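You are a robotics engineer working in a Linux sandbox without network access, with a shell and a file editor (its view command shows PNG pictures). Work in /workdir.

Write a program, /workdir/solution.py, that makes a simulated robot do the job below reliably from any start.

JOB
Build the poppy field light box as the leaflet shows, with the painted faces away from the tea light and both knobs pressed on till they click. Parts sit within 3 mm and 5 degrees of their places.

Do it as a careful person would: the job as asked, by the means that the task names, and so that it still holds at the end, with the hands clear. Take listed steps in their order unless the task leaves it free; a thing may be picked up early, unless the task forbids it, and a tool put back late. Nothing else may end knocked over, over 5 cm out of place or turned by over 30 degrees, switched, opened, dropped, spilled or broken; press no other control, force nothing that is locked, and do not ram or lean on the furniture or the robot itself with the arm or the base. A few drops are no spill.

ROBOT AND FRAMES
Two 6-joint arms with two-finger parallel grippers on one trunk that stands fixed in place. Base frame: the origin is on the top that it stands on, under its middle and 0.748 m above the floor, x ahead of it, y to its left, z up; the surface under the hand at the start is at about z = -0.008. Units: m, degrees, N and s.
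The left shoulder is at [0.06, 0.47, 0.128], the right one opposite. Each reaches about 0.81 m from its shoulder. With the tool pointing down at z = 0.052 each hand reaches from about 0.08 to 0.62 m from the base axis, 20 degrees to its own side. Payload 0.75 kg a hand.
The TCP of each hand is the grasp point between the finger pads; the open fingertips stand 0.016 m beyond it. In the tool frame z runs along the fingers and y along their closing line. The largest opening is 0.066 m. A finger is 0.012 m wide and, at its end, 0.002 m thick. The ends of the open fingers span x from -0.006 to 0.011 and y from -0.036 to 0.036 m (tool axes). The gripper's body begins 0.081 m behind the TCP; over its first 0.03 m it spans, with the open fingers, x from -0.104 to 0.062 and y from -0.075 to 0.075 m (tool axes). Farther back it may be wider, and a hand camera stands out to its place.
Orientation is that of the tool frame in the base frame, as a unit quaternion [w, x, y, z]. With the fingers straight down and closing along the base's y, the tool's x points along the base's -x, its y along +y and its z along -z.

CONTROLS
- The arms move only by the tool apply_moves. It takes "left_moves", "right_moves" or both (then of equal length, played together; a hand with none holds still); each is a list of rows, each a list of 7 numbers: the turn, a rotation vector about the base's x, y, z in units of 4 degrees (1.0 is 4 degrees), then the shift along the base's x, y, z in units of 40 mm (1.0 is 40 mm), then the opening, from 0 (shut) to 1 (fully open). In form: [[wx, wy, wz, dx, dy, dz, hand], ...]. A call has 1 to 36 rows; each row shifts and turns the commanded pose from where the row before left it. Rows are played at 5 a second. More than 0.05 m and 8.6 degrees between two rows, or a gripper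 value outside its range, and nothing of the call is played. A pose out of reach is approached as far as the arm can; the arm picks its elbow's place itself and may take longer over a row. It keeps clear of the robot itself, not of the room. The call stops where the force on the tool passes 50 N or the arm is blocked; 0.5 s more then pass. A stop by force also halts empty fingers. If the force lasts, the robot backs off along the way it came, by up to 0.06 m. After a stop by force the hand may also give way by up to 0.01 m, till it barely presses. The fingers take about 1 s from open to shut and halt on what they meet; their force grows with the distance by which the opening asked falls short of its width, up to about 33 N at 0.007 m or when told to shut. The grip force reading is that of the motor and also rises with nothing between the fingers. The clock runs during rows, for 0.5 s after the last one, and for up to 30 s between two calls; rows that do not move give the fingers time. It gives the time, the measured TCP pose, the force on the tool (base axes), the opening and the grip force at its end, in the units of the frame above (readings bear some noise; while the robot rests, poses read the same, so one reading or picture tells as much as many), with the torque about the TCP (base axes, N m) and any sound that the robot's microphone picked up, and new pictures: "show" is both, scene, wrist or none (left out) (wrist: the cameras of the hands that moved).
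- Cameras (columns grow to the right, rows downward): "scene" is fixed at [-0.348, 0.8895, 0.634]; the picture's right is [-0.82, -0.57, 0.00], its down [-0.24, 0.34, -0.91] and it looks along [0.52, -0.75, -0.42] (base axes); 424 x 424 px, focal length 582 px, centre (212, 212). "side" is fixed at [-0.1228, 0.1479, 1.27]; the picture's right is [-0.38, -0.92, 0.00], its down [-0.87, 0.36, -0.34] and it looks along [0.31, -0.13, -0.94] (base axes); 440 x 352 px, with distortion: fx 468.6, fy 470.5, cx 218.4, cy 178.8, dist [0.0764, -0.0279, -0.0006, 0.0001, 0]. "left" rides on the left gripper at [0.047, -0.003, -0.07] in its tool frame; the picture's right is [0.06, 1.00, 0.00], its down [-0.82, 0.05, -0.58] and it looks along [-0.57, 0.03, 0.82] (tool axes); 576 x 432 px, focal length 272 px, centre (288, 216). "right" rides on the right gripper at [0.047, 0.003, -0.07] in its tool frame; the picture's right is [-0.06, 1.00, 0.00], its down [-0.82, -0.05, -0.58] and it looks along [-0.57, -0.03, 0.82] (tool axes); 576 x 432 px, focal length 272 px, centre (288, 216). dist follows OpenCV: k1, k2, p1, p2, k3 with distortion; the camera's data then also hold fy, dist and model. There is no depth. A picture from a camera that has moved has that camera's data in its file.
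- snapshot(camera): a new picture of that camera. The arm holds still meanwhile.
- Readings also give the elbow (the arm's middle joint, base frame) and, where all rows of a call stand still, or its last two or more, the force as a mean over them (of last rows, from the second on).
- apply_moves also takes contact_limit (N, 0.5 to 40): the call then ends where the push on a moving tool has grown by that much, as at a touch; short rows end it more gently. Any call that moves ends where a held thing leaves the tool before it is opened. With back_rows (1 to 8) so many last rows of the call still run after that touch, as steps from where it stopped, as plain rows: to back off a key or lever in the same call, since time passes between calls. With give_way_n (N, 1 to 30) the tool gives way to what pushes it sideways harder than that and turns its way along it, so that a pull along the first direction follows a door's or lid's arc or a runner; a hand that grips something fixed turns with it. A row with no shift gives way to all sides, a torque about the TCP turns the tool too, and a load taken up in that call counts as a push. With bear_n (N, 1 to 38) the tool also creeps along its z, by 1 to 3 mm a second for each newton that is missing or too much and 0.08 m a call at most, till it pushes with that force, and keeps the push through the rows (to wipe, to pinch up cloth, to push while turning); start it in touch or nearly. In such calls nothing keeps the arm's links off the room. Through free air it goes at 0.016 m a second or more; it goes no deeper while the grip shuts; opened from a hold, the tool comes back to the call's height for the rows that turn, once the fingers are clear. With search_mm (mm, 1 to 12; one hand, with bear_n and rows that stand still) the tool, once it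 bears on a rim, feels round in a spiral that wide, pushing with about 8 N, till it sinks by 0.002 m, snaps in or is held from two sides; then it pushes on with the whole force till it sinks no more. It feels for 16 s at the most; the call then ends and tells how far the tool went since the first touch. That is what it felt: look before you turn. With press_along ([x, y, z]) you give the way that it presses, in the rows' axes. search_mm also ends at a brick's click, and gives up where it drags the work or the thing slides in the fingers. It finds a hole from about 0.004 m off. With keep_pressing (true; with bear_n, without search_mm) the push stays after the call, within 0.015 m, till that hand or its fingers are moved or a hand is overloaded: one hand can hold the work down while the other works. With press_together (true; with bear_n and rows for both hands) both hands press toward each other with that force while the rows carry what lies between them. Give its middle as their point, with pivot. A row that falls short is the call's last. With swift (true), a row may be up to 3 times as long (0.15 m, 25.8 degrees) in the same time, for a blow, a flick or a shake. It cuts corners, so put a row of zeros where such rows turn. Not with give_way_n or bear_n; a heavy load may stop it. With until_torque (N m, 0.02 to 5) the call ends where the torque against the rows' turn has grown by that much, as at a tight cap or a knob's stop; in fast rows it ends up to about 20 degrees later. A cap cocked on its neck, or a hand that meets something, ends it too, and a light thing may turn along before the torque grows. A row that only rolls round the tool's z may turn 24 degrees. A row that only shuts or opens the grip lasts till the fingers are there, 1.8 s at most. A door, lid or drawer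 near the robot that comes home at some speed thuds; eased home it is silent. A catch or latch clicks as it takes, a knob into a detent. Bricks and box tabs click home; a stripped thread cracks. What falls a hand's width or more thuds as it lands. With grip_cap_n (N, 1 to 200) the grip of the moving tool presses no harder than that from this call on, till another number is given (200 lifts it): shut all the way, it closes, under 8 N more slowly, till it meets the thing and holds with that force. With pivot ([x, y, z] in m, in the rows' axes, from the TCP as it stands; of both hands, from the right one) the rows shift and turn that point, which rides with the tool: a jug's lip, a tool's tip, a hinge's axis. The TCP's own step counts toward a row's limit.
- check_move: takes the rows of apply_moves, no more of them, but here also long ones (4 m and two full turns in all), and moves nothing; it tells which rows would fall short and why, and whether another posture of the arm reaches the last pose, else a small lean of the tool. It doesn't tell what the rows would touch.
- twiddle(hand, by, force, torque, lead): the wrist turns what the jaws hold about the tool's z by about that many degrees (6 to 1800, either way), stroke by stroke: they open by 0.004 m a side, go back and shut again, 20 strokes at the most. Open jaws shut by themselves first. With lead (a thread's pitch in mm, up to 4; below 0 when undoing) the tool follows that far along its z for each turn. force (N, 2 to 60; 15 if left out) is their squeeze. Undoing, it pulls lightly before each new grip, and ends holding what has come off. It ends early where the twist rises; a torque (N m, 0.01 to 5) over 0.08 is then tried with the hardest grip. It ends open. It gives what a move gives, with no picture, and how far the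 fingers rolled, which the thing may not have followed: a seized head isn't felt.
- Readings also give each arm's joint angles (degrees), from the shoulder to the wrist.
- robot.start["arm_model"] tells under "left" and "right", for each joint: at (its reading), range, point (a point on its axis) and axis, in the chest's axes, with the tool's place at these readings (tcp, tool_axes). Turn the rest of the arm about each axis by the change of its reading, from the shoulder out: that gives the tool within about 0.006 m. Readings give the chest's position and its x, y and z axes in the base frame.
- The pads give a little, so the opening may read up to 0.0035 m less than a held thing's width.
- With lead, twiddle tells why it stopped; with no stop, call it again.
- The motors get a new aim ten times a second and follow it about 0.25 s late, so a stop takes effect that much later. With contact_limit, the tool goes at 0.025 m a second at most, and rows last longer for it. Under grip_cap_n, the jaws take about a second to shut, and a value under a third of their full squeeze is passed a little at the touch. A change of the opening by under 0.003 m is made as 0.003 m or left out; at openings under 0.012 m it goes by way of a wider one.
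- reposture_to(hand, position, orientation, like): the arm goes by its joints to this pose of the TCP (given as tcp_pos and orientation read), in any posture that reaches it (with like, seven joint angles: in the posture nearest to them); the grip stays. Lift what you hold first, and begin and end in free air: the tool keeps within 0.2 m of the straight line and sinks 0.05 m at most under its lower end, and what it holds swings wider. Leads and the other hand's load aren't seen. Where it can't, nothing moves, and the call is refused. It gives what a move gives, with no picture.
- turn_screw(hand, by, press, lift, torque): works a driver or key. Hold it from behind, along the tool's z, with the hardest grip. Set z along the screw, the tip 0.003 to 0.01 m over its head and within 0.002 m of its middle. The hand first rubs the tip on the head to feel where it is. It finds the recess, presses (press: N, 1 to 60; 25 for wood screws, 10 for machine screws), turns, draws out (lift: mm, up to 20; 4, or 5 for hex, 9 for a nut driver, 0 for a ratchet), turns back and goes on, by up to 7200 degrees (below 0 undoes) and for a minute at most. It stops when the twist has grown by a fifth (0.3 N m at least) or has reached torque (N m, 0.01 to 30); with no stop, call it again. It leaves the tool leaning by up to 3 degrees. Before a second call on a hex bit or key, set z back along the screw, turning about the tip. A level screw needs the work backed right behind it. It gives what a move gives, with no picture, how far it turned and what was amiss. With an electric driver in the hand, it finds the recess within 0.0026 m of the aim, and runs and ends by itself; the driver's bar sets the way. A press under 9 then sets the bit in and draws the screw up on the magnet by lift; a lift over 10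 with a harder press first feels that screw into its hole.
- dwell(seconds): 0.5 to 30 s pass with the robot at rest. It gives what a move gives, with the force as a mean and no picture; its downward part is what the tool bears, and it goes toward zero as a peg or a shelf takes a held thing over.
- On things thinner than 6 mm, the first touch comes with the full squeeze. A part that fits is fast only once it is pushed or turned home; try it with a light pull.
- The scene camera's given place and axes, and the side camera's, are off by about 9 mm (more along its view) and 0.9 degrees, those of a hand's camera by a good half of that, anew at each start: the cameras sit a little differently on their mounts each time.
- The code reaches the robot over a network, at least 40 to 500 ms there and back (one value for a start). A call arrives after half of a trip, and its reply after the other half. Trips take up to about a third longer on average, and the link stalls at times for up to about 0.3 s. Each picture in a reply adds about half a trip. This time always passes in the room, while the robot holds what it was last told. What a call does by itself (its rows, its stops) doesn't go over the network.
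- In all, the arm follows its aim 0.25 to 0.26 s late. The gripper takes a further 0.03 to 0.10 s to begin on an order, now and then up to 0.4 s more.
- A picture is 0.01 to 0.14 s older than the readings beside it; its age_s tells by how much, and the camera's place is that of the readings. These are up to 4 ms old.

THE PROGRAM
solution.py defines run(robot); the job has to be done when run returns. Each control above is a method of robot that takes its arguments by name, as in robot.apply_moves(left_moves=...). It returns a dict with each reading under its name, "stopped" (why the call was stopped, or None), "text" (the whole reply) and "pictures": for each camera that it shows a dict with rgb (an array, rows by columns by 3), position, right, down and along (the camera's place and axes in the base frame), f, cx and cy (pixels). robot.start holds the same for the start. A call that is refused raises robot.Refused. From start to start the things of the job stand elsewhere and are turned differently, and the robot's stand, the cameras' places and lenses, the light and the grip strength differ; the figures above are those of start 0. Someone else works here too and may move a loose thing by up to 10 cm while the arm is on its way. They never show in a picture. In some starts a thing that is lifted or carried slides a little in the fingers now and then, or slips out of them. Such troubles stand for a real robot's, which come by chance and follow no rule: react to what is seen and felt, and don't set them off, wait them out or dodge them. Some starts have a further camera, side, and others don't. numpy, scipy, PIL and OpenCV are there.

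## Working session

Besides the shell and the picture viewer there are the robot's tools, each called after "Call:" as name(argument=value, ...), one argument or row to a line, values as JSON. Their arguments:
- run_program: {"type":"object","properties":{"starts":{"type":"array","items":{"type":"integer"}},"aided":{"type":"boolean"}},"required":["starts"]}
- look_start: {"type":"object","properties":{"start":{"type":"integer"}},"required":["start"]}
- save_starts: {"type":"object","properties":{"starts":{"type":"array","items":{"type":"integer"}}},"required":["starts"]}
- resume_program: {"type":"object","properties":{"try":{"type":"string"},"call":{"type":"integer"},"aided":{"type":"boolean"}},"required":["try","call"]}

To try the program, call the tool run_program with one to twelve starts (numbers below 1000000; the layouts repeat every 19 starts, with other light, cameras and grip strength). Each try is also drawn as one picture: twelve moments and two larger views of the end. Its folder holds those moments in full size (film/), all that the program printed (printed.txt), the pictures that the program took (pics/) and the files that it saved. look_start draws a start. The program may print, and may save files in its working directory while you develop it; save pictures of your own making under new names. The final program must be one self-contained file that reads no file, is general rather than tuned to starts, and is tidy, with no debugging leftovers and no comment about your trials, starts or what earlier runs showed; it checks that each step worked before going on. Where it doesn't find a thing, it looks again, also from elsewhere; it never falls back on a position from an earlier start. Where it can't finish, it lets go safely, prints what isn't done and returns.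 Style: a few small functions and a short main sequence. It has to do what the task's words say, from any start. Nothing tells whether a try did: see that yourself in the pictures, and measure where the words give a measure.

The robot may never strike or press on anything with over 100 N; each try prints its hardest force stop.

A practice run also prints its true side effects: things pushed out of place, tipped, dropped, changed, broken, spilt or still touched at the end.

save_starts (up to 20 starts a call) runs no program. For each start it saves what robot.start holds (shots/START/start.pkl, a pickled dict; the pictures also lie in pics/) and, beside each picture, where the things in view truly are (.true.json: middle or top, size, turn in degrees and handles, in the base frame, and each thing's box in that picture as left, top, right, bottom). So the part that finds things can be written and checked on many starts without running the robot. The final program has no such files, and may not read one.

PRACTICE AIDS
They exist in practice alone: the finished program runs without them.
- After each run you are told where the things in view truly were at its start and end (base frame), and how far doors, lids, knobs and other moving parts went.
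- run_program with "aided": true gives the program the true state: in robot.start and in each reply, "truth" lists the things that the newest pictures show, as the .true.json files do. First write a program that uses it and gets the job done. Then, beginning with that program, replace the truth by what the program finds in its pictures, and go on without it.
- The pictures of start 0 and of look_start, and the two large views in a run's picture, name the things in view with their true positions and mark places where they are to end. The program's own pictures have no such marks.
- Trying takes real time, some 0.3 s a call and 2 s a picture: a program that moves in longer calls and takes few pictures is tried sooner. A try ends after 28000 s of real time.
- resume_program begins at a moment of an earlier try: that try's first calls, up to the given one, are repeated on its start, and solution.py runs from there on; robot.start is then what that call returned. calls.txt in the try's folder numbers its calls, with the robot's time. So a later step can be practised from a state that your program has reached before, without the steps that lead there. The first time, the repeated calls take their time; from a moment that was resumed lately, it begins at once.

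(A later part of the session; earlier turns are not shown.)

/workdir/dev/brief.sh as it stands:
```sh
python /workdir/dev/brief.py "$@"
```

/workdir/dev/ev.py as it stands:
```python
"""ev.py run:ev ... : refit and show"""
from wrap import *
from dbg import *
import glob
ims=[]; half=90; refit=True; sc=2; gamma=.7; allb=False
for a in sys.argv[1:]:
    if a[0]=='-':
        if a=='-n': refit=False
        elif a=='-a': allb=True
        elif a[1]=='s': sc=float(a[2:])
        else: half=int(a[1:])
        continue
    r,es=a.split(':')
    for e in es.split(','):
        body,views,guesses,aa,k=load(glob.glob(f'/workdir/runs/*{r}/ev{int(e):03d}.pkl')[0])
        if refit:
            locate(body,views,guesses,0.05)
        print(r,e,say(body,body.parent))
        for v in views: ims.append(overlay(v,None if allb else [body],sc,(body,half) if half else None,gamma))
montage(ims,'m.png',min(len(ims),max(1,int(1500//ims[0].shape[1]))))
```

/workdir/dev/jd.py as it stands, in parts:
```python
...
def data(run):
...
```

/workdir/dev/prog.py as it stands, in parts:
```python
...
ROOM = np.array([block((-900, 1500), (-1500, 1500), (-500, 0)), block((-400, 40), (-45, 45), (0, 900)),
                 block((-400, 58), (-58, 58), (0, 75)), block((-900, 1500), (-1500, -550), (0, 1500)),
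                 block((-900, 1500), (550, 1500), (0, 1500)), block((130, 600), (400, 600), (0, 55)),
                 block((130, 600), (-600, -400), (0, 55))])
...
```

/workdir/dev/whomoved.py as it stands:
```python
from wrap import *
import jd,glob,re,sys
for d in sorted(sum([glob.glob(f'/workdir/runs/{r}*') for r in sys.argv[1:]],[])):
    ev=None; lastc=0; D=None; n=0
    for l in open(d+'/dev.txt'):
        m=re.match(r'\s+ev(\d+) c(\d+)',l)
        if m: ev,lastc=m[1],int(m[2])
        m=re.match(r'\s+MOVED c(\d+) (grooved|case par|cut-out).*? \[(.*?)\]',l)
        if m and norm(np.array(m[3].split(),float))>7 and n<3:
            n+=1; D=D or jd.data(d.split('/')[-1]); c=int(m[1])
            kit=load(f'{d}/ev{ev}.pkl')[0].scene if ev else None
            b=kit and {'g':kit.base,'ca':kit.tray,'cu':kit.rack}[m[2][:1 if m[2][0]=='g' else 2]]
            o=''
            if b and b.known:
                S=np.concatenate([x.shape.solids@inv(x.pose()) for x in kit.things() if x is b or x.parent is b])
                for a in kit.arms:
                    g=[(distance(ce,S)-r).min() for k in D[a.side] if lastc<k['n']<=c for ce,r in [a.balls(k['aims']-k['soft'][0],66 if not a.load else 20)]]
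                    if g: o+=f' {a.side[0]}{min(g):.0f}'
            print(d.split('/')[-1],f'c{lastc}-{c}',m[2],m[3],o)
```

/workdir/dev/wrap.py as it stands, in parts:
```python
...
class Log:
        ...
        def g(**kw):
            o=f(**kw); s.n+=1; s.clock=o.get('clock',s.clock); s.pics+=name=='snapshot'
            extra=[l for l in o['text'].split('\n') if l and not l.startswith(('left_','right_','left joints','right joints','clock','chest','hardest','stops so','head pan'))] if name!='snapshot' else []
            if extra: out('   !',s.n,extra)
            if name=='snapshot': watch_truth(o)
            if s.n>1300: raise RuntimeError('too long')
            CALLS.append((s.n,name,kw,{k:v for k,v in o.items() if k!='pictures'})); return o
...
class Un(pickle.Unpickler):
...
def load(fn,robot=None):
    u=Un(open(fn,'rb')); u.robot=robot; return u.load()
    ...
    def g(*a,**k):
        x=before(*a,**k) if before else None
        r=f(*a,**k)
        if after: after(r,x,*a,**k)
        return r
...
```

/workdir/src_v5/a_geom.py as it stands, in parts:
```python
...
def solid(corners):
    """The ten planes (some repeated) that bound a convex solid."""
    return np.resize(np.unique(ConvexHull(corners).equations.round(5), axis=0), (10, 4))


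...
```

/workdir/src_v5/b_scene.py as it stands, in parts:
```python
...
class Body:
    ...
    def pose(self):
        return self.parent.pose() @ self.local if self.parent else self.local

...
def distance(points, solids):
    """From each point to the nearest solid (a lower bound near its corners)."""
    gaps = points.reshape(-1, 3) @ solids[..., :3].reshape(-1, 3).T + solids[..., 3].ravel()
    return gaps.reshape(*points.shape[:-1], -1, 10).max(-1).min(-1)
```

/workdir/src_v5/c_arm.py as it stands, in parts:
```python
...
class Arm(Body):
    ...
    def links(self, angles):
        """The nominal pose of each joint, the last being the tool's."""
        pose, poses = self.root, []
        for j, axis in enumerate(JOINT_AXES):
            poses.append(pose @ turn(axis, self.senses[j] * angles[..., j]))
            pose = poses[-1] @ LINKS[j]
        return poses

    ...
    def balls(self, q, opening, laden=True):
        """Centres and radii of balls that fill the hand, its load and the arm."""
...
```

Call:
run_program(
  starts=[21,25,26,28,29,30,31,32,33,37],
  aided=true,
)

```text
start 21: the program ran to its end; ended at 1034 s after 425 calls; force stops 0; side effects: none; picture: runs/022_start21/film.png
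truly, at the start (base frame, m): grooved base middle [0.262, -0.038, 0.061], turned 0.0 degrees; green grass panel middle [0.356, 0.171, 0.054], turned -98.0 degrees; red poppy panel middle [0.249, 0.186, 0.054], turned -98.0 degrees; yellow wheat panel middle [0.392, 0.166, 0.054], turned -98.0 degrees; purple hill panel middle [0.321, 0.176, 0.054], turned -98.0 degrees; blue sky panel middle [0.285, 0.181, 0.054], turned -98.0 degrees; side wall middle [0.365, -0.19, 0.048], turned -96.0 degrees; side wall middle [0.359, -0.242, 0.048], turned -96.0 degrees; case roof middle [0.22, -0.256, 0.016], turned -96.0 degrees; electric tea light middle [0.358, -0.299, 0.022], turned -61.0 degrees; dark wooden knob middle [0.305, -0.311, 0.013], turned -173.0 degrees; dark wooden knob middle [0.312, -0.349, 0.016], turned -96.0 degrees; case parts board middle [0.288, -0.264, 0.006], turned -96.0 degrees; light box leaflet middle [0.56, -0.046, 0.13], turned -95.0 degrees; cut-out board middle [0.321, 0.176, 0.007], turned -98.0 degrees; napkin middle [0.36, -0.485, 0.025], its own corners [[0.384, -0.408, 0.0], [0.451, -0.545, 0.005], [0.314, -0.582, -0.002], [0.234, -0.425, -0.002]], 31% lying open
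truly, at the end (base frame, m): grooved base middle [0.264, -0.04, 0.061], turned 0.0 degrees; green grass panel middle [0.263, -0.105, 0.056], turned 0.0 degrees; red poppy panel middle [0.263, -0.085, 0.056], turned 0.0 degrees; yellow wheat panel middle [0.264, -0.065, 0.056], turned 0.0 degrees; purple hill panel middle [0.263, -0.045, 0.056], turned 0.0 degrees; blue sky panel middle [0.263, -0.025, 0.056], turned 0.0 degrees; side wall middle [0.344, -0.065, 0.062], turned 0.0 degrees; side wall middle [0.184, -0.065, 0.062], turned 0.0 degrees; case roof middle [0.263, -0.064, 0.119], turned 180.0 degrees; electric tea light middle [0.264, 0.014, 0.024], turned -81.0 degrees; dark wooden knob middle [0.184, -0.065, 0.126], turned -17.0 degrees; dark wooden knob middle [0.344, -0.065, 0.126], turned -16.0 degrees; yellow t-shirt middle [0.437, 0.399, 0.02], its own corners (two of the hem, then the upper outer ends) [[0.405, 0.355, -0.001], [0.381, 0.418, -0.001], [0.414, 0.45, -0.001], [0.496, 0.313, -0.001]], the middle of its top edge [0.433, 0.428, 0.028], 29% lying open; case parts board middle [0.288, -0.264, 0.006], turned -96.0 degrees; napkin middle [0.36, -0.485, 0.025], its own corners [[0.384, -0.408, 0.0], [0.451, -0.545, 0.005], [0.314, -0.582, -0.002], [0.234, -0.425, -0.002]], 31% lying open; cut-out board middle [0.321, 0.176, 0.007], turned -98.0 degrees
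RESULT te1.6 bl1.0 pu1.0 ye0.0 re1.0 gr1.0 si0.2 si0.2 ro1.4 kn0.0 kn0.0  clicks 2
calls 425 pics 102 sim 1034 real 1192 cpu 72

start 25: the program ran to its end; ended at 930 s after 387 calls; force stops 0; side effects: none; picture: runs/022_start25/film.png
truly, at the start (base frame, m): grooved base middle [0.164, -0.016, 0.057], turned 11.0 degrees; green grass panel middle [0.28, 0.205, 0.05], turned -91.0 degrees; red poppy panel middle [0.172, 0.207, 0.05], turned -91.0 degrees; yellow wheat panel middle [0.316, 0.204, 0.05], turned -91.0 degrees; purple hill panel middle [0.244, 0.205, 0.05], turned -91.0 degrees; blue sky panel middle [0.208, 0.206, 0.05], turned -91.0 degrees; side wall middle [0.326, -0.172, 0.044], turned -91.0 degrees; side wall middle [0.325, -0.224, 0.044], turned -91.0 degrees; case roof middle [0.189, -0.252, 0.013], turned -91.0 degrees; electric tea light middle [0.36, -0.268, 0.019], turned -98.0 degrees; dark wooden knob middle [0.29, -0.281, 0.013], turned -91.0 degrees; dark wooden knob middle [0.29, -0.335, 0.013], turned -91.0 degrees; light box leaflet middle [0.504, -0.019, 0.127], turned -91.0 degrees; cut-out board middle [0.244, 0.205, 0.003], turned -91.0 degrees; case parts board middle [0.257, -0.253, 0.002], turned -91.0 degrees; napkin middle [0.351, -0.465, 0.022], its own corners [[0.367, -0.386, -0.004], [0.448, -0.516, 0.001], [0.315, -0.567, -0.006], [0.22, -0.419, -0.005]], 31% lying open
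truly, at the end (base frame, m): grooved base middle [0.164, -0.016, 0.057], turned 11.0 degrees; green grass panel middle [0.176, -0.08, 0.052], turned 11.0 degrees; red poppy panel middle [0.172, -0.061, 0.052], turned 11.0 degrees; blue sky panel middle [0.162, -0.001, 0.052], turned 11.0 degrees; side wall middle [0.248, -0.026, 0.058], turned 11.0 degrees; side wall middle [0.091, -0.056, 0.058], turned -169.0 degrees; case roof middle [0.169, -0.04, 0.115], turned -169.0 degrees; electric tea light middle [0.153, 0.038, 0.021], turned -108.0 degrees; dark wooden knob middle [0.09, -0.056, 0.122], turned -119.0 degrees; dark wooden knob middle [0.247, -0.026, 0.122], turned 42.0 degrees; yellow t-shirt middle [0.338, 0.421, 0.016], its own corners (two of the hem, then the upper outer ends) [[0.31, 0.374, -0.004], [0.28, 0.435, -0.004], [0.31, 0.47, -0.005], [0.405, 0.342, -0.005]], the middle of its top edge [0.331, 0.451, 0.024], 29% lying open; napkin middle [0.351, -0.465, 0.022], its own corners [[0.367, -0.386, -0.004], [0.448, -0.516, 0.001], [0.315, -0.567, -0.006], [0.22, -0.419, -0.005]], 31% lying open; case parts board middle [0.257, -0.253, 0.002], turned -91.0 degrees; cut-out board middle [0.244, 0.205, 0.003], turned -91.0 degrees; light box leaflet middle [0.504, -0.019, 0.127], turned -91.0 degrees
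RESULT te1.4 bl0.9 pu1.0 ye0.9 re1.0 gr0.4 si1.0 si0.8 ro0.6 kn0.8 kn0.3  clicks 2
calls 387 pics 103 sim 930 real 1061 cpu 65

start 26: the program ran to its end; ended at 1061 s after 414 calls; force stops 0; side effects: none; picture: runs/022_start26/film.png
truly, at the start (base frame, m): grooved base middle [0.224, 0.042, 0.053], turned -13.0 degrees; green grass panel middle [0.251, 0.258, 0.046], turned -89.0 degrees; red poppy panel middle [0.143, 0.255, 0.046], turned -89.0 degrees; yellow wheat panel middle [0.287, 0.259, 0.046], turned -89.0 degrees; purple hill panel middle [0.215, 0.257, 0.046], turned -89.0 degrees; blue sky panel middle [0.179, 0.256, 0.046], turned -89.0 degrees; side wall middle [0.321, -0.132, 0.04], turned -88.0 degrees; side wall middle [0.323, -0.184, 0.04], turned -88.0 degrees; case roof middle [0.188, -0.219, 0.009], turned -88.0 degrees; electric tea light middle [0.343, -0.285, 0.015], turned -173.0 degrees; dark wooden knob middle [0.273, -0.229, 0.006], turned -176.0 degrees; dark wooden knob middle [0.294, -0.297, 0.009], turned -88.0 degrees; light box leaflet middle [0.49, 0.031, 0.123], turned -88.0 degrees; cut-out board middle [0.215, 0.257, -0.001], turned -89.0 degrees; case parts board middle [0.256, -0.217, -0.002], turned -88.0 degrees; napkin middle [0.361, -0.424, 0.018], its own corners [[0.374, -0.344, -0.008], [0.462, -0.469, -0.003], [0.331, -0.527, -0.01], [0.229, -0.384, -0.009]], 31% lying open
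truly, at the end (base frame, m): grooved base middle [0.224, 0.042, 0.053], turned -13.0 degrees; green grass panel middle [0.21, -0.021, 0.048], turned -12.0 degrees; red poppy panel middle [0.214, -0.002, 0.048], turned -13.0 degrees; blue sky panel middle [0.228, 0.057, 0.048], turned -12.0 degrees; side wall middle [0.141, 0.036, 0.054], turned 168.0 degrees; side wall middle [0.297, 0.0, 0.054], turned 168.0 degrees; case roof middle [0.219, 0.018, 0.111], turned -13.0 degrees; electric tea light middle [0.236, 0.094, 0.017], turned 131.0 degrees; dark wooden knob middle [0.297, 0.0, 0.119], turned -170.0 degrees; dark wooden knob middle [0.141, 0.035, 0.119], turned 99.0 degrees; napkin middle [0.361, -0.424, 0.018], its own corners [[0.374, -0.344, -0.008], [0.462, -0.469, -0.003], [0.331, -0.527, -0.01], [0.229, -0.384, -0.009]], 31% lying open; yellow t-shirt middle [0.301, 0.461, 0.012], its own corners (two of the hem, then the upper outer ends) [[0.276, 0.412, -0.008], [0.243, 0.472, -0.008], [0.27, 0.508, -0.009], [0.372, 0.386, -0.009]], the middle of its top edge [0.292, 0.49, 0.02], 29% lying open; case parts board middle [0.256, -0.217, -0.002], turned -88.0 degrees; cut-out board middle [0.215, 0.257, -0.001], turned -89.0 degrees; light box leaflet middle [0.49, 0.031, 0.123], turned -88.0 degrees
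RESULT te0.9 bl0.7 pu0.9 ye0.5 re0.2 gr0.7 si0.7 si0.8 ro0.7 kn1.3 kn1.3  clicks 2
calls 414 pics 104 sim 1060 real 1182 cpu 64

start 28: the program ran to its end; ended at 1045 s after 419 calls; force stops 0; side effects: none; picture: runs/022_start28/film.png
truly, at the start (base frame, m): grooved base middle [0.226, 0.017, 0.06], turned -83.0 degrees; green grass panel middle [0.249, 0.233, 0.053], turned -92.0 degrees; red poppy panel middle [0.141, 0.237, 0.053], turned -92.0 degrees; yellow wheat panel middle [0.285, 0.232, 0.053], turned -92.0 degrees; purple hill panel middle [0.213, 0.235, 0.053], turned -92.0 degrees; blue sky panel middle [0.177, 0.236, 0.053], turned -92.0 degrees; side wall middle [0.328, -0.14, 0.047], turned -86.0 degrees; side wall middle [0.332, -0.192, 0.047], turned -86.0 degrees; case roof middle [0.199, -0.232, 0.015], turned -86.0 degrees; electric tea light middle [0.364, -0.275, 0.021], turned -86.0 degrees; dark wooden knob middle [0.309, -0.283, 0.012], turned -109.0 degrees; dark wooden knob middle [0.285, -0.323, 0.012], turned 53.0 degrees; light box leaflet middle [0.492, 0.028, 0.129], turned -86.0 degrees; case parts board middle [0.266, -0.227, 0.005], turned -86.0 degrees; cut-out board middle [0.213, 0.235, 0.006], turned -92.0 degrees; napkin middle [0.379, -0.43, 0.024], its own corners [[0.388, -0.35, -0.001], [0.48, -0.472, 0.004], [0.352, -0.535, -0.003], [0.244, -0.395, -0.003]], 31% lying open
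truly, at the end (base frame, m): grooved base middle [0.226, 0.019, 0.06], turned -83.0 degrees; green grass panel middle [0.162, 0.012, 0.055], turned -83.0 degrees; red poppy panel middle [0.182, 0.014, 0.055], turned -83.0 degrees; yellow wheat panel middle [0.202, 0.017, 0.055], turned -83.0 degrees; purple hill panel middle [0.221, 0.019, 0.055], turned -83.0 degrees; blue sky panel middle [0.241, 0.022, 0.055], turned -83.0 degrees; side wall middle [0.191, 0.095, 0.061], turned -83.0 degrees; side wall middle [0.212, -0.064, 0.061], turned -83.0 degrees; case roof middle [0.202, 0.017, 0.118], turned 97.0 degrees; electric tea light middle [0.28, 0.025, 0.023], turned -70.0 degrees; dark wooden knob middle [0.192, 0.096, 0.125], turned -60.0 degrees; dark wooden knob middle [0.211, -0.063, 0.125], turned -42.0 degrees; napkin middle [0.379, -0.43, 0.024], its own corners [[0.388, -0.35, -0.001], [0.48, -0.472, 0.004], [0.352, -0.535, -0.003], [0.244, -0.395, -0.003]], 30% lying open; yellow t-shirt middle [0.288, 0.452, 0.019], its own corners (two of the hem, then the upper outer ends) [[0.264, 0.402, -0.002], [0.229, 0.46, -0.002], [0.256, 0.497, -0.002], [0.362, 0.379, -0.002]], the middle of its top edge [0.278, 0.48, 0.027], 29% lying open; case parts board middle [0.274, -0.222, 0.005], turned -85.0 degrees; cut-out board middle [0.213, 0.235, 0.006], turned -92.0 degrees
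RESULT te1.8 bl1.2 pu0.6 ye1.3 re0.8 gr1.1 si0.6 si1.2 ro1.3 kn0.9 kn0.5  clicks 2
calls 419 pics 106 sim 1045 real 1164 cpu 77

start 29: the program ran to its end; ended at 1119 s after 442 calls; force stops 0; side effects: none; picture: runs/022_start29/film.png
truly, at the start (base frame, m): grooved base middle [0.217, 0.009, 0.06], turned -90.0 degrees; green grass panel middle [0.256, 0.24, 0.053], turned -90.0 degrees; red poppy panel middle [0.148, 0.24, 0.053], turned -90.0 degrees; yellow wheat panel middle [0.292, 0.241, 0.053], turned -90.0 degrees; purple hill panel middle [0.22, 0.24, 0.053], turned -90.0 degrees; blue sky panel middle [0.184, 0.24, 0.053], turned -90.0 degrees; side wall middle [0.321, -0.144, 0.047], turned -87.0 degrees; side wall middle [0.324, -0.196, 0.047], turned -87.0 degrees; case roof middle [0.19, -0.233, 0.016], turned -87.0 degrees; electric tea light middle [0.365, -0.246, 0.022], turned -72.0 degrees; dark wooden knob middle [0.293, -0.256, 0.016], turned -87.0 degrees; dark wooden knob middle [0.308, -0.325, 0.013], turned 32.0 degrees; light box leaflet middle [0.49, 0.059, 0.13], turned -87.0 degrees; case parts board middle [0.258, -0.23, 0.005], turned -87.0 degrees; cut-out board middle [0.22, 0.24, 0.006], turned -90.0 degrees; napkin middle [0.364, -0.436, 0.025], its own corners [[0.376, -0.356, -0.001], [0.464, -0.481, 0.004], [0.334, -0.54, -0.003], [0.231, -0.397, -0.002]], 31% lying open
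truly, at the end (base frame, m): grooved base middle [0.217, 0.008, 0.06], turned -90.0 degrees; green grass panel middle [0.152, 0.008, 0.055], turned -90.0 degrees; red poppy panel middle [0.172, 0.008, 0.055], turned -90.0 degrees; blue sky panel middle [0.232, 0.008, 0.055], turned -90.0 degrees; side wall middle [0.192, 0.087, 0.061], turned 90.0 degrees; side wall middle [0.192, -0.072, 0.061], turned -90.0 degrees; case roof middle [0.191, 0.008, 0.118], turned -90.0 degrees; electric tea light middle [0.271, 0.008, 0.024], turned 39.0 degrees; dark wooden knob middle [0.192, 0.088, 0.126], turned -157.0 degrees; dark wooden knob middle [0.192, -0.072, 0.126], turned 27.0 degrees; napkin middle [0.364, -0.436, 0.025], its own corners [[0.376, -0.356, -0.001], [0.464, -0.481, 0.005], [0.334, -0.54, -0.003], [0.231, -0.397, -0.002]], 30% lying open; yellow t-shirt middle [0.298, 0.448, 0.019], its own corners (two of the hem, then the upper outer ends) [[0.273, 0.399, -0.001], [0.24, 0.458, -0.001], [0.267, 0.495, -0.002], [0.37, 0.373, -0.002]], the middle of its top edge [0.289, 0.477, 0.027], 29% lying open; case parts board middle [0.257, -0.23, 0.005], turned -87.0 degrees; cut-out board middle [0.221, 0.24, 0.006], turned -90.0 degrees; light box leaflet middle [0.49, 0.059, 0.13], turned -87.0 degrees
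RESULT te0.6 bl0.0 pu1.0 ye0.0 re0.0 gr0.0 si1.0 si0.2 ro1.0 kn1.0 kn1.0  clicks 2
calls 442 pics 114 sim 1119 real 1255 cpu 81

start 30: the program ran to its end; ended at 969 s after 408 calls; force stops 0; side effects: none; picture: runs/022_start30/film.png
truly, at the start (base frame, m): grooved base middle [0.295, 0.038, 0.057], turned -98.0 degrees; green grass panel middle [0.349, 0.243, 0.051], turned -98.0 degrees; red poppy panel middle [0.242, 0.258, 0.051], turned -98.0 degrees; yellow wheat panel middle [0.385, 0.238, 0.051], turned -98.0 degrees; purple hill panel middle [0.314, 0.248, 0.051], turned -98.0 degrees; blue sky panel middle [0.278, 0.253, 0.051], turned -98.0 degrees; side wall middle [0.363, -0.152, 0.045], turned -95.0 degrees; side wall middle [0.358, -0.204, 0.045], turned -95.0 degrees; case roof middle [0.22, -0.221, 0.013], turned -95.0 degrees; electric tea light middle [0.376, -0.291, 0.019], turned -95.0 degrees; dark wooden knob middle [0.346, -0.239, 0.01], turned 85.0 degrees; dark wooden knob middle [0.314, -0.312, 0.013], turned -95.0 degrees; case parts board middle [0.288, -0.227, 0.003], turned -95.0 degrees; cut-out board middle [0.314, 0.248, 0.004], turned -98.0 degrees; light box leaflet middle [0.552, -0.015, 0.127], turned -94.0 degrees; napkin middle [0.364, -0.446, 0.022], its own corners [[0.388, -0.369, -0.003], [0.458, -0.504, 0.002], [0.321, -0.545, -0.005], [0.238, -0.39, -0.005]], 31% lying open
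truly, at the end (base frame, m): grooved base middle [0.295, 0.04, 0.057], turned -98.0 degrees; green grass panel middle [0.231, 0.049, 0.053], turned -98.0 degrees; red poppy panel middle [0.25, 0.047, 0.053], turned -98.0 degrees; blue sky panel middle [0.309, 0.037, 0.053], turned -98.0 degrees; side wall middle [0.282, 0.122, 0.059], turned 82.0 degrees; side wall middle [0.258, -0.036, 0.059], turned -99.0 degrees; case roof middle [0.27, 0.043, 0.116], turned -99.0 degrees; electric tea light middle [0.349, 0.032, 0.021], turned 144.0 degrees; dark wooden knob middle [0.258, -0.036, 0.123], turned -78.0 degrees; dark wooden knob middle [0.282, 0.122, 0.123], turned 46.0 degrees; napkin middle [0.364, -0.446, 0.022], its own corners [[0.388, -0.369, -0.003], [0.458, -0.504, 0.002], [0.321, -0.545, -0.005], [0.238, -0.39, -0.005]], 31% lying open; yellow t-shirt middle [0.422, 0.438, 0.017], its own corners (two of the hem, then the upper outer ends) [[0.39, 0.394, -0.004], [0.365, 0.457, -0.004], [0.397, 0.489, -0.005], [0.482, 0.354, -0.004]], the middle of its top edge [0.417, 0.468, 0.024], 29% lying open; cut-out board middle [0.313, 0.248, 0.004], turned -98.0 degrees; case parts board middle [0.287, -0.228, 0.003], turned -95.0 degrees; light box leaflet middle [0.552, -0.015, 0.127], turned -94.0 degrees
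RESULT te1.0 bl1.6 pu1.2 ye1.2 re1.3 gr1.1 si1.2 si1.4 ro1.1 kn1.4 kn1.5  clicks 2
calls 408 pics 105 sim 969 real 1075 cpu 66

start 31: the program ran to its end; ended at 1003 s after 389 calls; force stops 0; side effects: none; picture: runs/022_start31/film.png
truly, at the start (base frame, m): grooved base middle [0.271, 0.036, 0.053], turned -95.0 degrees; green grass panel middle [0.243, 0.244, 0.046], turned -84.0 degrees; red poppy panel middle [0.136, 0.233, 0.046], turned -84.0 degrees; yellow wheat panel middle [0.279, 0.248, 0.046], turned -84.0 degrees; purple hill panel middle [0.208, 0.241, 0.046], turned -84.0 degrees; blue sky panel middle [0.172, 0.237, 0.046], turned -84.0 degrees; side wall middle [0.334, -0.118, 0.041], turned -84.0 degrees; side wall middle [0.339, -0.17, 0.041], turned -84.0 degrees; case roof middle [0.207, -0.214, 0.009], turned -84.0 degrees; electric tea light middle [0.378, -0.223, 0.015], turned 0.0 degrees; dark wooden knob middle [0.312, -0.231, 0.009], turned -84.0 degrees; dark wooden knob middle [0.304, -0.292, 0.006], turned -129.0 degrees; light box leaflet middle [0.495, 0.046, 0.123], turned -83.0 degrees; case parts board middle [0.275, -0.207, -0.002], turned -84.0 degrees; cut-out board middle [0.208, 0.241, -0.001], turned -84.0 degrees; napkin middle [0.393, -0.407, 0.018], its own corners [[0.4, -0.326, -0.008], [0.495, -0.446, -0.002], [0.369, -0.512, -0.01], [0.258, -0.376, -0.009]], 31% lying open
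truly, at the end (base frame, m): grooved base middle [0.271, 0.036, 0.053], turned -94.0 degrees; green grass panel middle [0.206, 0.04, 0.048], turned -94.0 degrees; red poppy panel middle [0.226, 0.04, 0.048], turned -94.0 degrees; yellow wheat panel middle [0.246, 0.037, 0.048], turned -94.0 degrees; purple hill panel middle [0.266, 0.037, 0.048], turned -94.0 degrees; blue sky panel middle [0.286, 0.035, 0.048], turned -94.0 degrees; side wall middle [0.253, 0.117, 0.055], turned -94.0 degrees; side wall middle [0.24, -0.042, 0.055], turned 86.0 degrees; case roof middle [0.246, 0.039, 0.111], turned 86.0 degrees; electric tea light middle [0.325, 0.032, 0.017], turned -113.0 degrees; dark wooden knob middle [0.252, 0.118, 0.119], turned 62.0 degrees; dark wooden knob middle [0.24, -0.042, 0.119], turned -30.0 degrees; napkin middle [0.393, -0.407, 0.018], its own corners [[0.4, -0.326, -0.008], [0.495, -0.446, -0.002], [0.369, -0.512, -0.01], [0.258, -0.376, -0.009]], 31% lying open; yellow t-shirt middle [0.278, 0.472, 0.012], its own corners (two of the hem, then the upper outer ends) [[0.256, 0.422, -0.008], [0.219, 0.479, -0.008], [0.244, 0.517, -0.009], [0.354, 0.401, -0.009]], the middle of its top edge [0.267, 0.5, 0.02], 29% lying open; case parts board middle [0.275, -0.207, -0.002], turned -84.0 degrees; cut-out board middle [0.208, 0.241, -0.001], turned -84.0 degrees
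RESULT te0.7 bl0.1 pu0.7 ye0.7 re0.9 gr0.6 si1.6 si0.9 ro1.3 kn1.2 kn1.1  clicks 2
calls 389 pics 105 sim 1002 real 1111 cpu 67

start 32: the program ran to its end; ended at 1020 s after 412 calls; force stops 0; side effects: none; picture: runs/022_start32/film.png
truly, at the start (base frame, m): grooved base middle [0.272, 0.019, 0.058], turned -173.0 degrees; green grass panel middle [0.287, 0.223, 0.051], turned -92.0 degrees; red poppy panel middle [0.179, 0.226, 0.051], turned -92.0 degrees; yellow wheat panel middle [0.323, 0.222, 0.051], turned -92.0 degrees; purple hill panel middle [0.251, 0.224, 0.051], turned -92.0 degrees; blue sky panel middle [0.215, 0.225, 0.051], turned -92.0 degrees; side wall middle [0.328, -0.148, 0.045], turned -92.0 degrees; side wall middle [0.327, -0.2, 0.045], turned -92.0 degrees; case roof middle [0.19, -0.226, 0.013], turned -92.0 degrees; electric tea light middle [0.324, -0.27, 0.019], turned 46.0 degrees; dark wooden knob middle [0.329, -0.326, 0.01], turned 21.0 degrees; dark wooden knob middle [0.266, -0.317, 0.01], turned -143.0 degrees; cut-out board middle [0.251, 0.224, 0.004], turned -92.0 degrees; light box leaflet middle [0.511, 0.022, 0.127], turned -91.0 degrees; case parts board middle [0.258, -0.228, 0.003], turned -92.0 degrees; napkin middle [0.348, -0.442, 0.022], its own corners [[0.367, -0.363, -0.003], [0.445, -0.494, 0.002], [0.311, -0.543, -0.005], [0.219, -0.393, -0.005]], 31% lying open
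truly, at the end (base frame, m): grooved base middle [0.271, 0.019, 0.058], turned -172.0 degrees; green grass panel middle [0.263, 0.084, 0.053], turned -172.0 degrees; red poppy panel middle [0.266, 0.064, 0.053], turned -172.0 degrees; yellow wheat panel middle [0.267, 0.044, 0.053], turned -172.0 degrees; purple hill panel middle [0.271, 0.024, 0.053], turned -173.0 degrees; blue sky panel middle [0.273, 0.005, 0.053], turned -172.0 degrees; side wall middle [0.347, 0.054, 0.059], turned 9.0 degrees; side wall middle [0.189, 0.033, 0.059], turned -173.0 degrees; case roof middle [0.268, 0.044, 0.116], turned 8.0 degrees; electric tea light middle [0.279, -0.035, 0.021], turned -72.0 degrees; dark wooden knob middle [0.189, 0.034, 0.123], turned 33.0 degrees; dark wooden knob middle [0.347, 0.055, 0.123], turned 168.0 degrees; napkin middle [0.348, -0.442, 0.022], its own corners [[0.367, -0.363, -0.003], [0.445, -0.494, 0.002], [0.311, -0.543, -0.005], [0.219, -0.393, -0.005]], 31% lying open; yellow t-shirt middle [0.351, 0.445, 0.017], its own corners (two of the hem, then the upper outer ends) [[0.322, 0.398, -0.004], [0.294, 0.459, -0.004], [0.323, 0.493, -0.004], [0.417, 0.364, -0.004]], the middle of its top edge [0.344, 0.474, 0.025], 29% lying open; cut-out board middle [0.251, 0.224, 0.004], turned -92.0 degrees; case parts board middle [0.258, -0.229, 0.003], turned -92.0 degrees
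RESULT te1.8 bl0.9 pu0.7 ye0.6 re1.3 gr1.2 si1.0 si0.8 ro0.5 kn0.3 kn1.5  clicks 2
calls 412 pics 103 sim 1020 real 1149 cpu 73

start 33: the program ran to its end; ended at 1199 s after 483 calls; force stops 0; side effects: none; picture: runs/022_start33/film.png
truly, at the start (base frame, m): grooved base middle [0.278, 0.036, 0.061], turned -101.0 degrees; green grass panel middle [0.32, 0.262, 0.054], turned -90.0 degrees; red poppy panel middle [0.212, 0.261, 0.054], turned -90.0 degrees; yellow wheat panel middle [0.356, 0.262, 0.054], turned -90.0 degrees; purple hill panel middle [0.284, 0.262, 0.054], turned -90.0 degrees; blue sky panel middle [0.248, 0.261, 0.054], turned -90.0 degrees; side wall middle [0.371, -0.121, 0.048], turned -89.0 degrees; side wall middle [0.371, -0.173, 0.048], turned -89.0 degrees; case roof middle [0.236, -0.204, 0.016], turned -89.0 degrees; electric tea light middle [0.376, -0.293, 0.022], turned -166.0 degrees; dark wooden knob middle [0.327, -0.209, 0.013], turned 110.0 degrees; dark wooden knob middle [0.327, -0.303, 0.013], turned -4.0 degrees; light box leaflet middle [0.546, 0.036, 0.131], turned -89.0 degrees; case parts board middle [0.304, -0.203, 0.006], turned -89.0 degrees; cut-out board middle [0.284, 0.262, 0.007], turned -90.0 degrees; napkin middle [0.402, -0.414, 0.025], its own corners [[0.417, -0.334, 0.0], [0.501, -0.462, 0.005], [0.368, -0.516, -0.002], [0.271, -0.37, -0.001]], 31% lying open
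truly, at the end (base frame, m): grooved base middle [0.277, 0.026, 0.061], turned -98.0 degrees; green grass panel middle [0.213, 0.036, 0.056], turned -98.0 degrees; red poppy panel middle [0.233, 0.034, 0.056], turned -98.0 degrees; yellow wheat panel middle [0.252, 0.029, 0.056], turned -98.0 degrees; purple hill panel middle [0.272, 0.027, 0.056], turned -98.0 degrees; blue sky panel middle [0.292, 0.024, 0.056], turned -98.0 degrees; side wall middle [0.264, 0.11, 0.062], turned -98.0 degrees; side wall middle [0.24, -0.049, 0.062], turned 82.0 degrees; case roof middle [0.251, 0.029, 0.119], turned -98.0 degrees; electric tea light middle [0.33, 0.018, 0.024], turned -62.0 degrees; dark wooden knob middle [0.264, 0.109, 0.126], turned -75.0 degrees; dark wooden knob middle [0.24, -0.049, 0.126], turned -81.0 degrees; napkin middle [0.401, -0.409, 0.021], its own corners [[0.418, -0.337, 0.01], [0.5, -0.457, 0.002], [0.369, -0.517, -0.002], [0.265, -0.361, -0.001]], 32% lying open; cut-out board middle [0.284, 0.261, 0.007], turned -89.0 degrees; yellow t-shirt middle [0.371, 0.473, 0.02], its own corners (two of the hem, then the upper outer ends) [[0.344, 0.425, -0.001], [0.313, 0.485, 0.0], [0.341, 0.52, -0.001], [0.439, 0.395, -0.001]], the middle of its top edge [0.363, 0.502, 0.028], 29% lying open; case parts board middle [0.313, -0.212, 0.006], turned -94.0 degrees
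RESULT te1.8 bl0.2 pu0.3 ye0.5 re1.8 gr1.0 si1.5 si1.4 ro1.3 kn0.7 kn1.3  clicks 2
calls 483 pics 118 sim 1198 real 1384 cpu 85

start 37: the program ran to its end; ended at 981 s after 388 calls; force stops 0; side effects: none; picture: runs/022_start37/film.png
truly, at the start (base frame, m): grooved base middle [0.291, 0.004, 0.059], turned -3.0 degrees; green grass panel middle [0.273, 0.228, 0.052], turned -96.0 degrees; red poppy panel middle [0.166, 0.24, 0.052], turned -96.0 degrees; yellow wheat panel middle [0.309, 0.224, 0.052], turned -96.0 degrees; purple hill panel middle [0.237, 0.232, 0.052], turned -96.0 degrees; blue sky panel middle [0.201, 0.236, 0.052], turned -96.0 degrees; side wall middle [0.346, -0.136, 0.046], turned -87.0 degrees; side wall middle [0.349, -0.188, 0.046], turned -87.0 degrees; case roof middle [0.215, -0.226, 0.014], turned -87.0 degrees; electric tea light middle [0.393, -0.304, 0.02], turned 162.0 degrees; dark wooden knob middle [0.319, -0.248, 0.014], turned -87.0 degrees; dark wooden knob middle [0.322, -0.302, 0.014], turned -87.0 degrees; light box leaflet middle [0.514, 0.029, 0.129], turned -87.0 degrees; case parts board middle [0.283, -0.222, 0.004], turned -87.0 degrees; cut-out board middle [0.237, 0.232, 0.005], turned -96.0 degrees; napkin middle [0.391, -0.427, 0.023], its own corners [[0.403, -0.347, -0.002], [0.492, -0.471, 0.003], [0.362, -0.531, -0.004], [0.258, -0.39, -0.003]], 31% lying open
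truly, at the end (base frame, m): grooved base middle [0.223, 0.041, 0.059], turned -2.0 degrees; green grass panel middle [0.221, -0.024, 0.054], turned -2.0 degrees; red poppy panel middle [0.221, -0.004, 0.054], turned -2.0 degrees; blue sky panel middle [0.224, 0.056, 0.054], turned -2.0 degrees; side wall middle [0.142, 0.019, 0.06], turned 177.0 degrees; side wall middle [0.302, 0.012, 0.06], turned 178.0 degrees; case roof middle [0.222, 0.016, 0.117], turned -2.0 degrees; electric tea light middle [0.226, 0.094, 0.022], turned 160.0 degrees; dark wooden knob middle [0.302, 0.013, 0.124], turned -169.0 degrees; dark wooden knob middle [0.142, 0.019, 0.124], turned -109.0 degrees; napkin middle [0.391, -0.427, 0.023], its own corners [[0.403, -0.347, -0.002], [0.492, -0.471, 0.003], [0.362, -0.531, -0.004], [0.258, -0.39, -0.003]], 30% lying open; yellow t-shirt middle [0.319, 0.456, 0.018], its own corners (two of the hem, then the upper outer ends) [[0.294, 0.407, -0.003], [0.261, 0.466, -0.002], [0.288, 0.503, -0.003], [0.391, 0.382, -0.003]], the middle of its top edge [0.31, 0.485, 0.026], 29% lying open; case parts board middle [0.283, -0.222, 0.004], turned -87.0 degrees; cut-out board middle [0.237, 0.232, 0.005], turned -96.0 degrees; light box leaflet middle [0.514, 0.029, 0.129], turned -87.0 degrees
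RESULT te2.2 bl0.5 pu1.2 ye0.9 re0.4 gr0.3 si0.4 si1.3 ro0.1 kn0.3 kn0.2  clicks 2
calls 388 pics 107 sim 980 real 1136 cpu 75
```

```bash
cd /workdir && export OMP_NUM_THREADS=1 && bash dev/brief.sh 022 1300 | sed -E 's/END RESULT.*//; s/\| [0-9]+[a-z]{2}@[0-9]+ [lr][0-9]+ (n[23] )*\|/|/g; s/\| [0-9]+[a-z]{2}@[0-9]+ [lr][0-9]+ (n[23] )*\|/|/g'; cd dev; python whomoved.py 022
```

```text
== 21 | 1bl@73 l20 n3 n3! R n2 | 2pu@120 l10 {! 133 ["right hand out of reach, approached as far as the arm can: row 14 (row 14: the arm would meet the robot's body; } {133 the right arm stopped: out of reach} {! 134 ["right hand out of reach, approached as far as the arm can: row 30 (row 30: the arm would meet the robot's body; } {134 the right arm stopped: out of reach} | 5gr@228 l40 {LEAN re4} | 8ro@331 LEANS [0,0,0,0,0] r10 | 9kn@365 r10 P1 T | 10kn@391 r40 P2 T 
== 25 | 3ye@127 l0 n2 | 5gr@184 l0 n2 n3! R n2 n2 | 8ro@290 LEANS [0,0,0,0,0] r10 | 9kn@325 r10 n2 P2 T | 10kn@357 r10 P1 T 
== 26 | 3ye@129 l0 | 6si@218 r10 n2 {LEAN ye4} | 7si@250 r10 {LEAN re4} | 8ro@286 TOUCH yellow panel TOUCH red panel LEANS [0,0,0,0,0] r10 | 9kn@345 r0 n3 P1 T | 10kn@377 r40 n2 0.3/3.2 P1 T 
== 28 | 3ye@136 l0 | 4re@167 l10 {! 181 ["right hand out of reach, approached as far as the arm can: row 11 (row 11: the arm would meet the robot's body; } {181 the right arm stopped: out of reach} | 6si@230 r10>table l20 | 8ro@322 LEANS [0,0,0,0,0] r0 | 9kn@354 r40 P1 T | 10kn@384 r60 {c399 case par 9mm} P1 T 
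== 29 <040 knob 0.50 n0> <049 knob 0.00 n0> | 3ye@138 l0 | 6si@225 r20>table l0 | 7si@277 r0 {LEAN pu3} | 8ro@307 TOUCH purple panel LEANS [0,0,0,0,0] r0 | 9kn@352 r20 n2 P3 T | 10kn@383 r7>table l50 n3 P4 T 
== 30 | 3ye@129 l0 | 6si@218 r0>table l0 n3 n2 | 8ro@309 LEANS [0,0,0,0,0] r10 | 9kn@343 r30 P2 T | 10kn@373 r50 P1 T 
== 31 | 3ye@125 l0 | 6si@210 r0>table l0 | 8ro@294 LEANS [0,0,0,0,0] r0 | 9kn@328 r20 n2 P1 T | 10kn@359 r50 n2 P1 T 
== 32 <039 knob 0.41 n0> <040 knob 0.42 n0> | 3ye@142 l0 | 5gr@200 l0 n3 n3! R | 8ro@315 LEANS [0,0,-1,-1,-1] r10 | 9kn@347 r40 n2 P3 T | 10kn@379 r40 P2 T 
== 33 <008 side 0.57 n129> <050 knob 0.65 n0> <057 knob 0.65 n0> <065 knob 0.62 n0> <073 knob 0.67 n0> | 3ye@149 l0 | 5gr@215 l0 n3 n3! R n2 n2 n3! R n2 | 6si@275 r0>table l0 | 8ro@369 LEANS [0,0,0,0,0] r10 | 9kn@404 r40 n3! R P1 T | 10kn@445 {c448 napkin 7mm} <261 knob 0.63 n0> r70 {c460 case par 13mm} n2 P1 T 
== 37 {c20 grooved  77mm} <016 base 0.31 n480> | 2pu@114 l0 {LEAN bl4} | 6si@225 r10 | 8ro@296 LEANS [0,0,0,1,0] r0 n2 | 9kn@328 r0 P1 T | 10kn@356 r10 P1 T 
022_start28 c388-399 case par 8. 5. 0.  l216 r-38
022_start33 c452-460 case par  9. -9.  0.  l146 r0
022_start37 c18-20 grooved -68.  37.   0.  r38
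```

```bash
cd /workdir/dev && export OMP_NUM_THREADS=1 && python - <<'E'
from wrap import *
import jd,glob
for run,ns in ('022_start21',(133,134)),('022_start28',(181,)):
    D=jd.data(run); kit=load(sorted(glob.glob(f'../runs/{run}/state1*.pkl'))[0])[0]
    for c in D['right']:
        if c['n'] in ns:
            ce,r=kit.right.balls(c['q'],66); g=distance(ce,ROOM[1:3]@inv(kit.table.pose()))-r; i=g.argmin()
            print(run,c['n'],c['q'].round(),'tcp',kit.right.links(c['q'])[-1][:3,3].round(),'gap',g[i].round(),i,ce[i].round(),r[i])
D=jd.data('022_start33'); kit=load('../runs/022_start33/state445.pkl')[0]
nap=np.array([solid([(x,y,z) for x,y in ((417,-334),(501,-462),(368,-516),(271,-370)) for z in (0,50)])])
for c in D['right']:
    ce,r=kit.right.balls(c['aims']-c['soft'][0],40); g=distance(ce,nap)-r; i=np.unravel_index(g.argmin(),g.shape)
    if g.min()<10: print(c['n'],g.min().round(),i[1],ce[i].round(),r[i[1]])
E
python ev.py -50 -s3 022_start33:50,57,65,73,261 022_start29:40 022_start32:39,40
```

```text
022_start21 133 [ 97.  -1. 136. -14.  94. 121.] tcp [  92. -346.   88.] gap 105.0 47 [  24. -200.  218.] 41.0
022_start21 134 [ 60.   1. 133.  -1. 105.  83.] tcp [ 117. -376.  116.] gap 119.0 47 [ 201. -218.  219.] 41.0
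022_start28 181 [ 85.  12. 140.  20. 118. 109.] tcp [   5. -395.  149.] gap 109.0 47 [  87. -208.  142.] 41.0
406 9.0 44 [ 388. -382.   99.] 40.0
407 7.0 44 [ 391. -389.   97.] 40.0
409 -16.0 44 [ 378. -368.   74.] 40.0
410 -17.0 44 [ 379. -371.   73.] 40.0
411 -33.0 44 [ 373. -355.   57.] 40.0
412 -33.0 44 [ 373. -355.   57.] 40.0
413 -33.0 44 [ 374. -356.   57.] 40.0
414 -33.0 44 [ 374. -356.   57.] 40.0
415 -8.0 44 [ 376. -354.   82.] 40.0
454 10.0 32 [ 311. -338.   68.] 11.24
455 10.0 32 [ 311. -338.   68.] 11.24
456 10.0 32 [ 311. -338.   68.] 11.24
022_start33 50 knob [ 443.9 -124.4   14. ] yaw -97.1 tilt 83.2 match 0.67
022_start33 57 knob [ 445.4 -115.2   14. ] yaw 83.6 tilt 83.2 match 0.65
022_start33 65 knob [ 447.3 -148.2   14. ] yaw 101.5 tilt 83.2 match 0.62
022_start33 73 knob [ 442.7 -163.8   14. ] yaw 97.7 tilt 83.2 match 0.69
022_start33 261 knob [ 437.9 -147.8   14. ] yaw 89.4 tilt 83.2 match 0.51
022_start29 40 knob [ 159.7 -342.3   14. ] yaw 169.6 tilt 83.2 match 0.49
022_start32 39 knob [ 322.2 -226.8   14. ] yaw 170.1 tilt 83.2 match 0.41
022_start32 40 knob [ 322.4 -226.9   14. ] yaw 170.1 tilt 83.2 match 0.41
```

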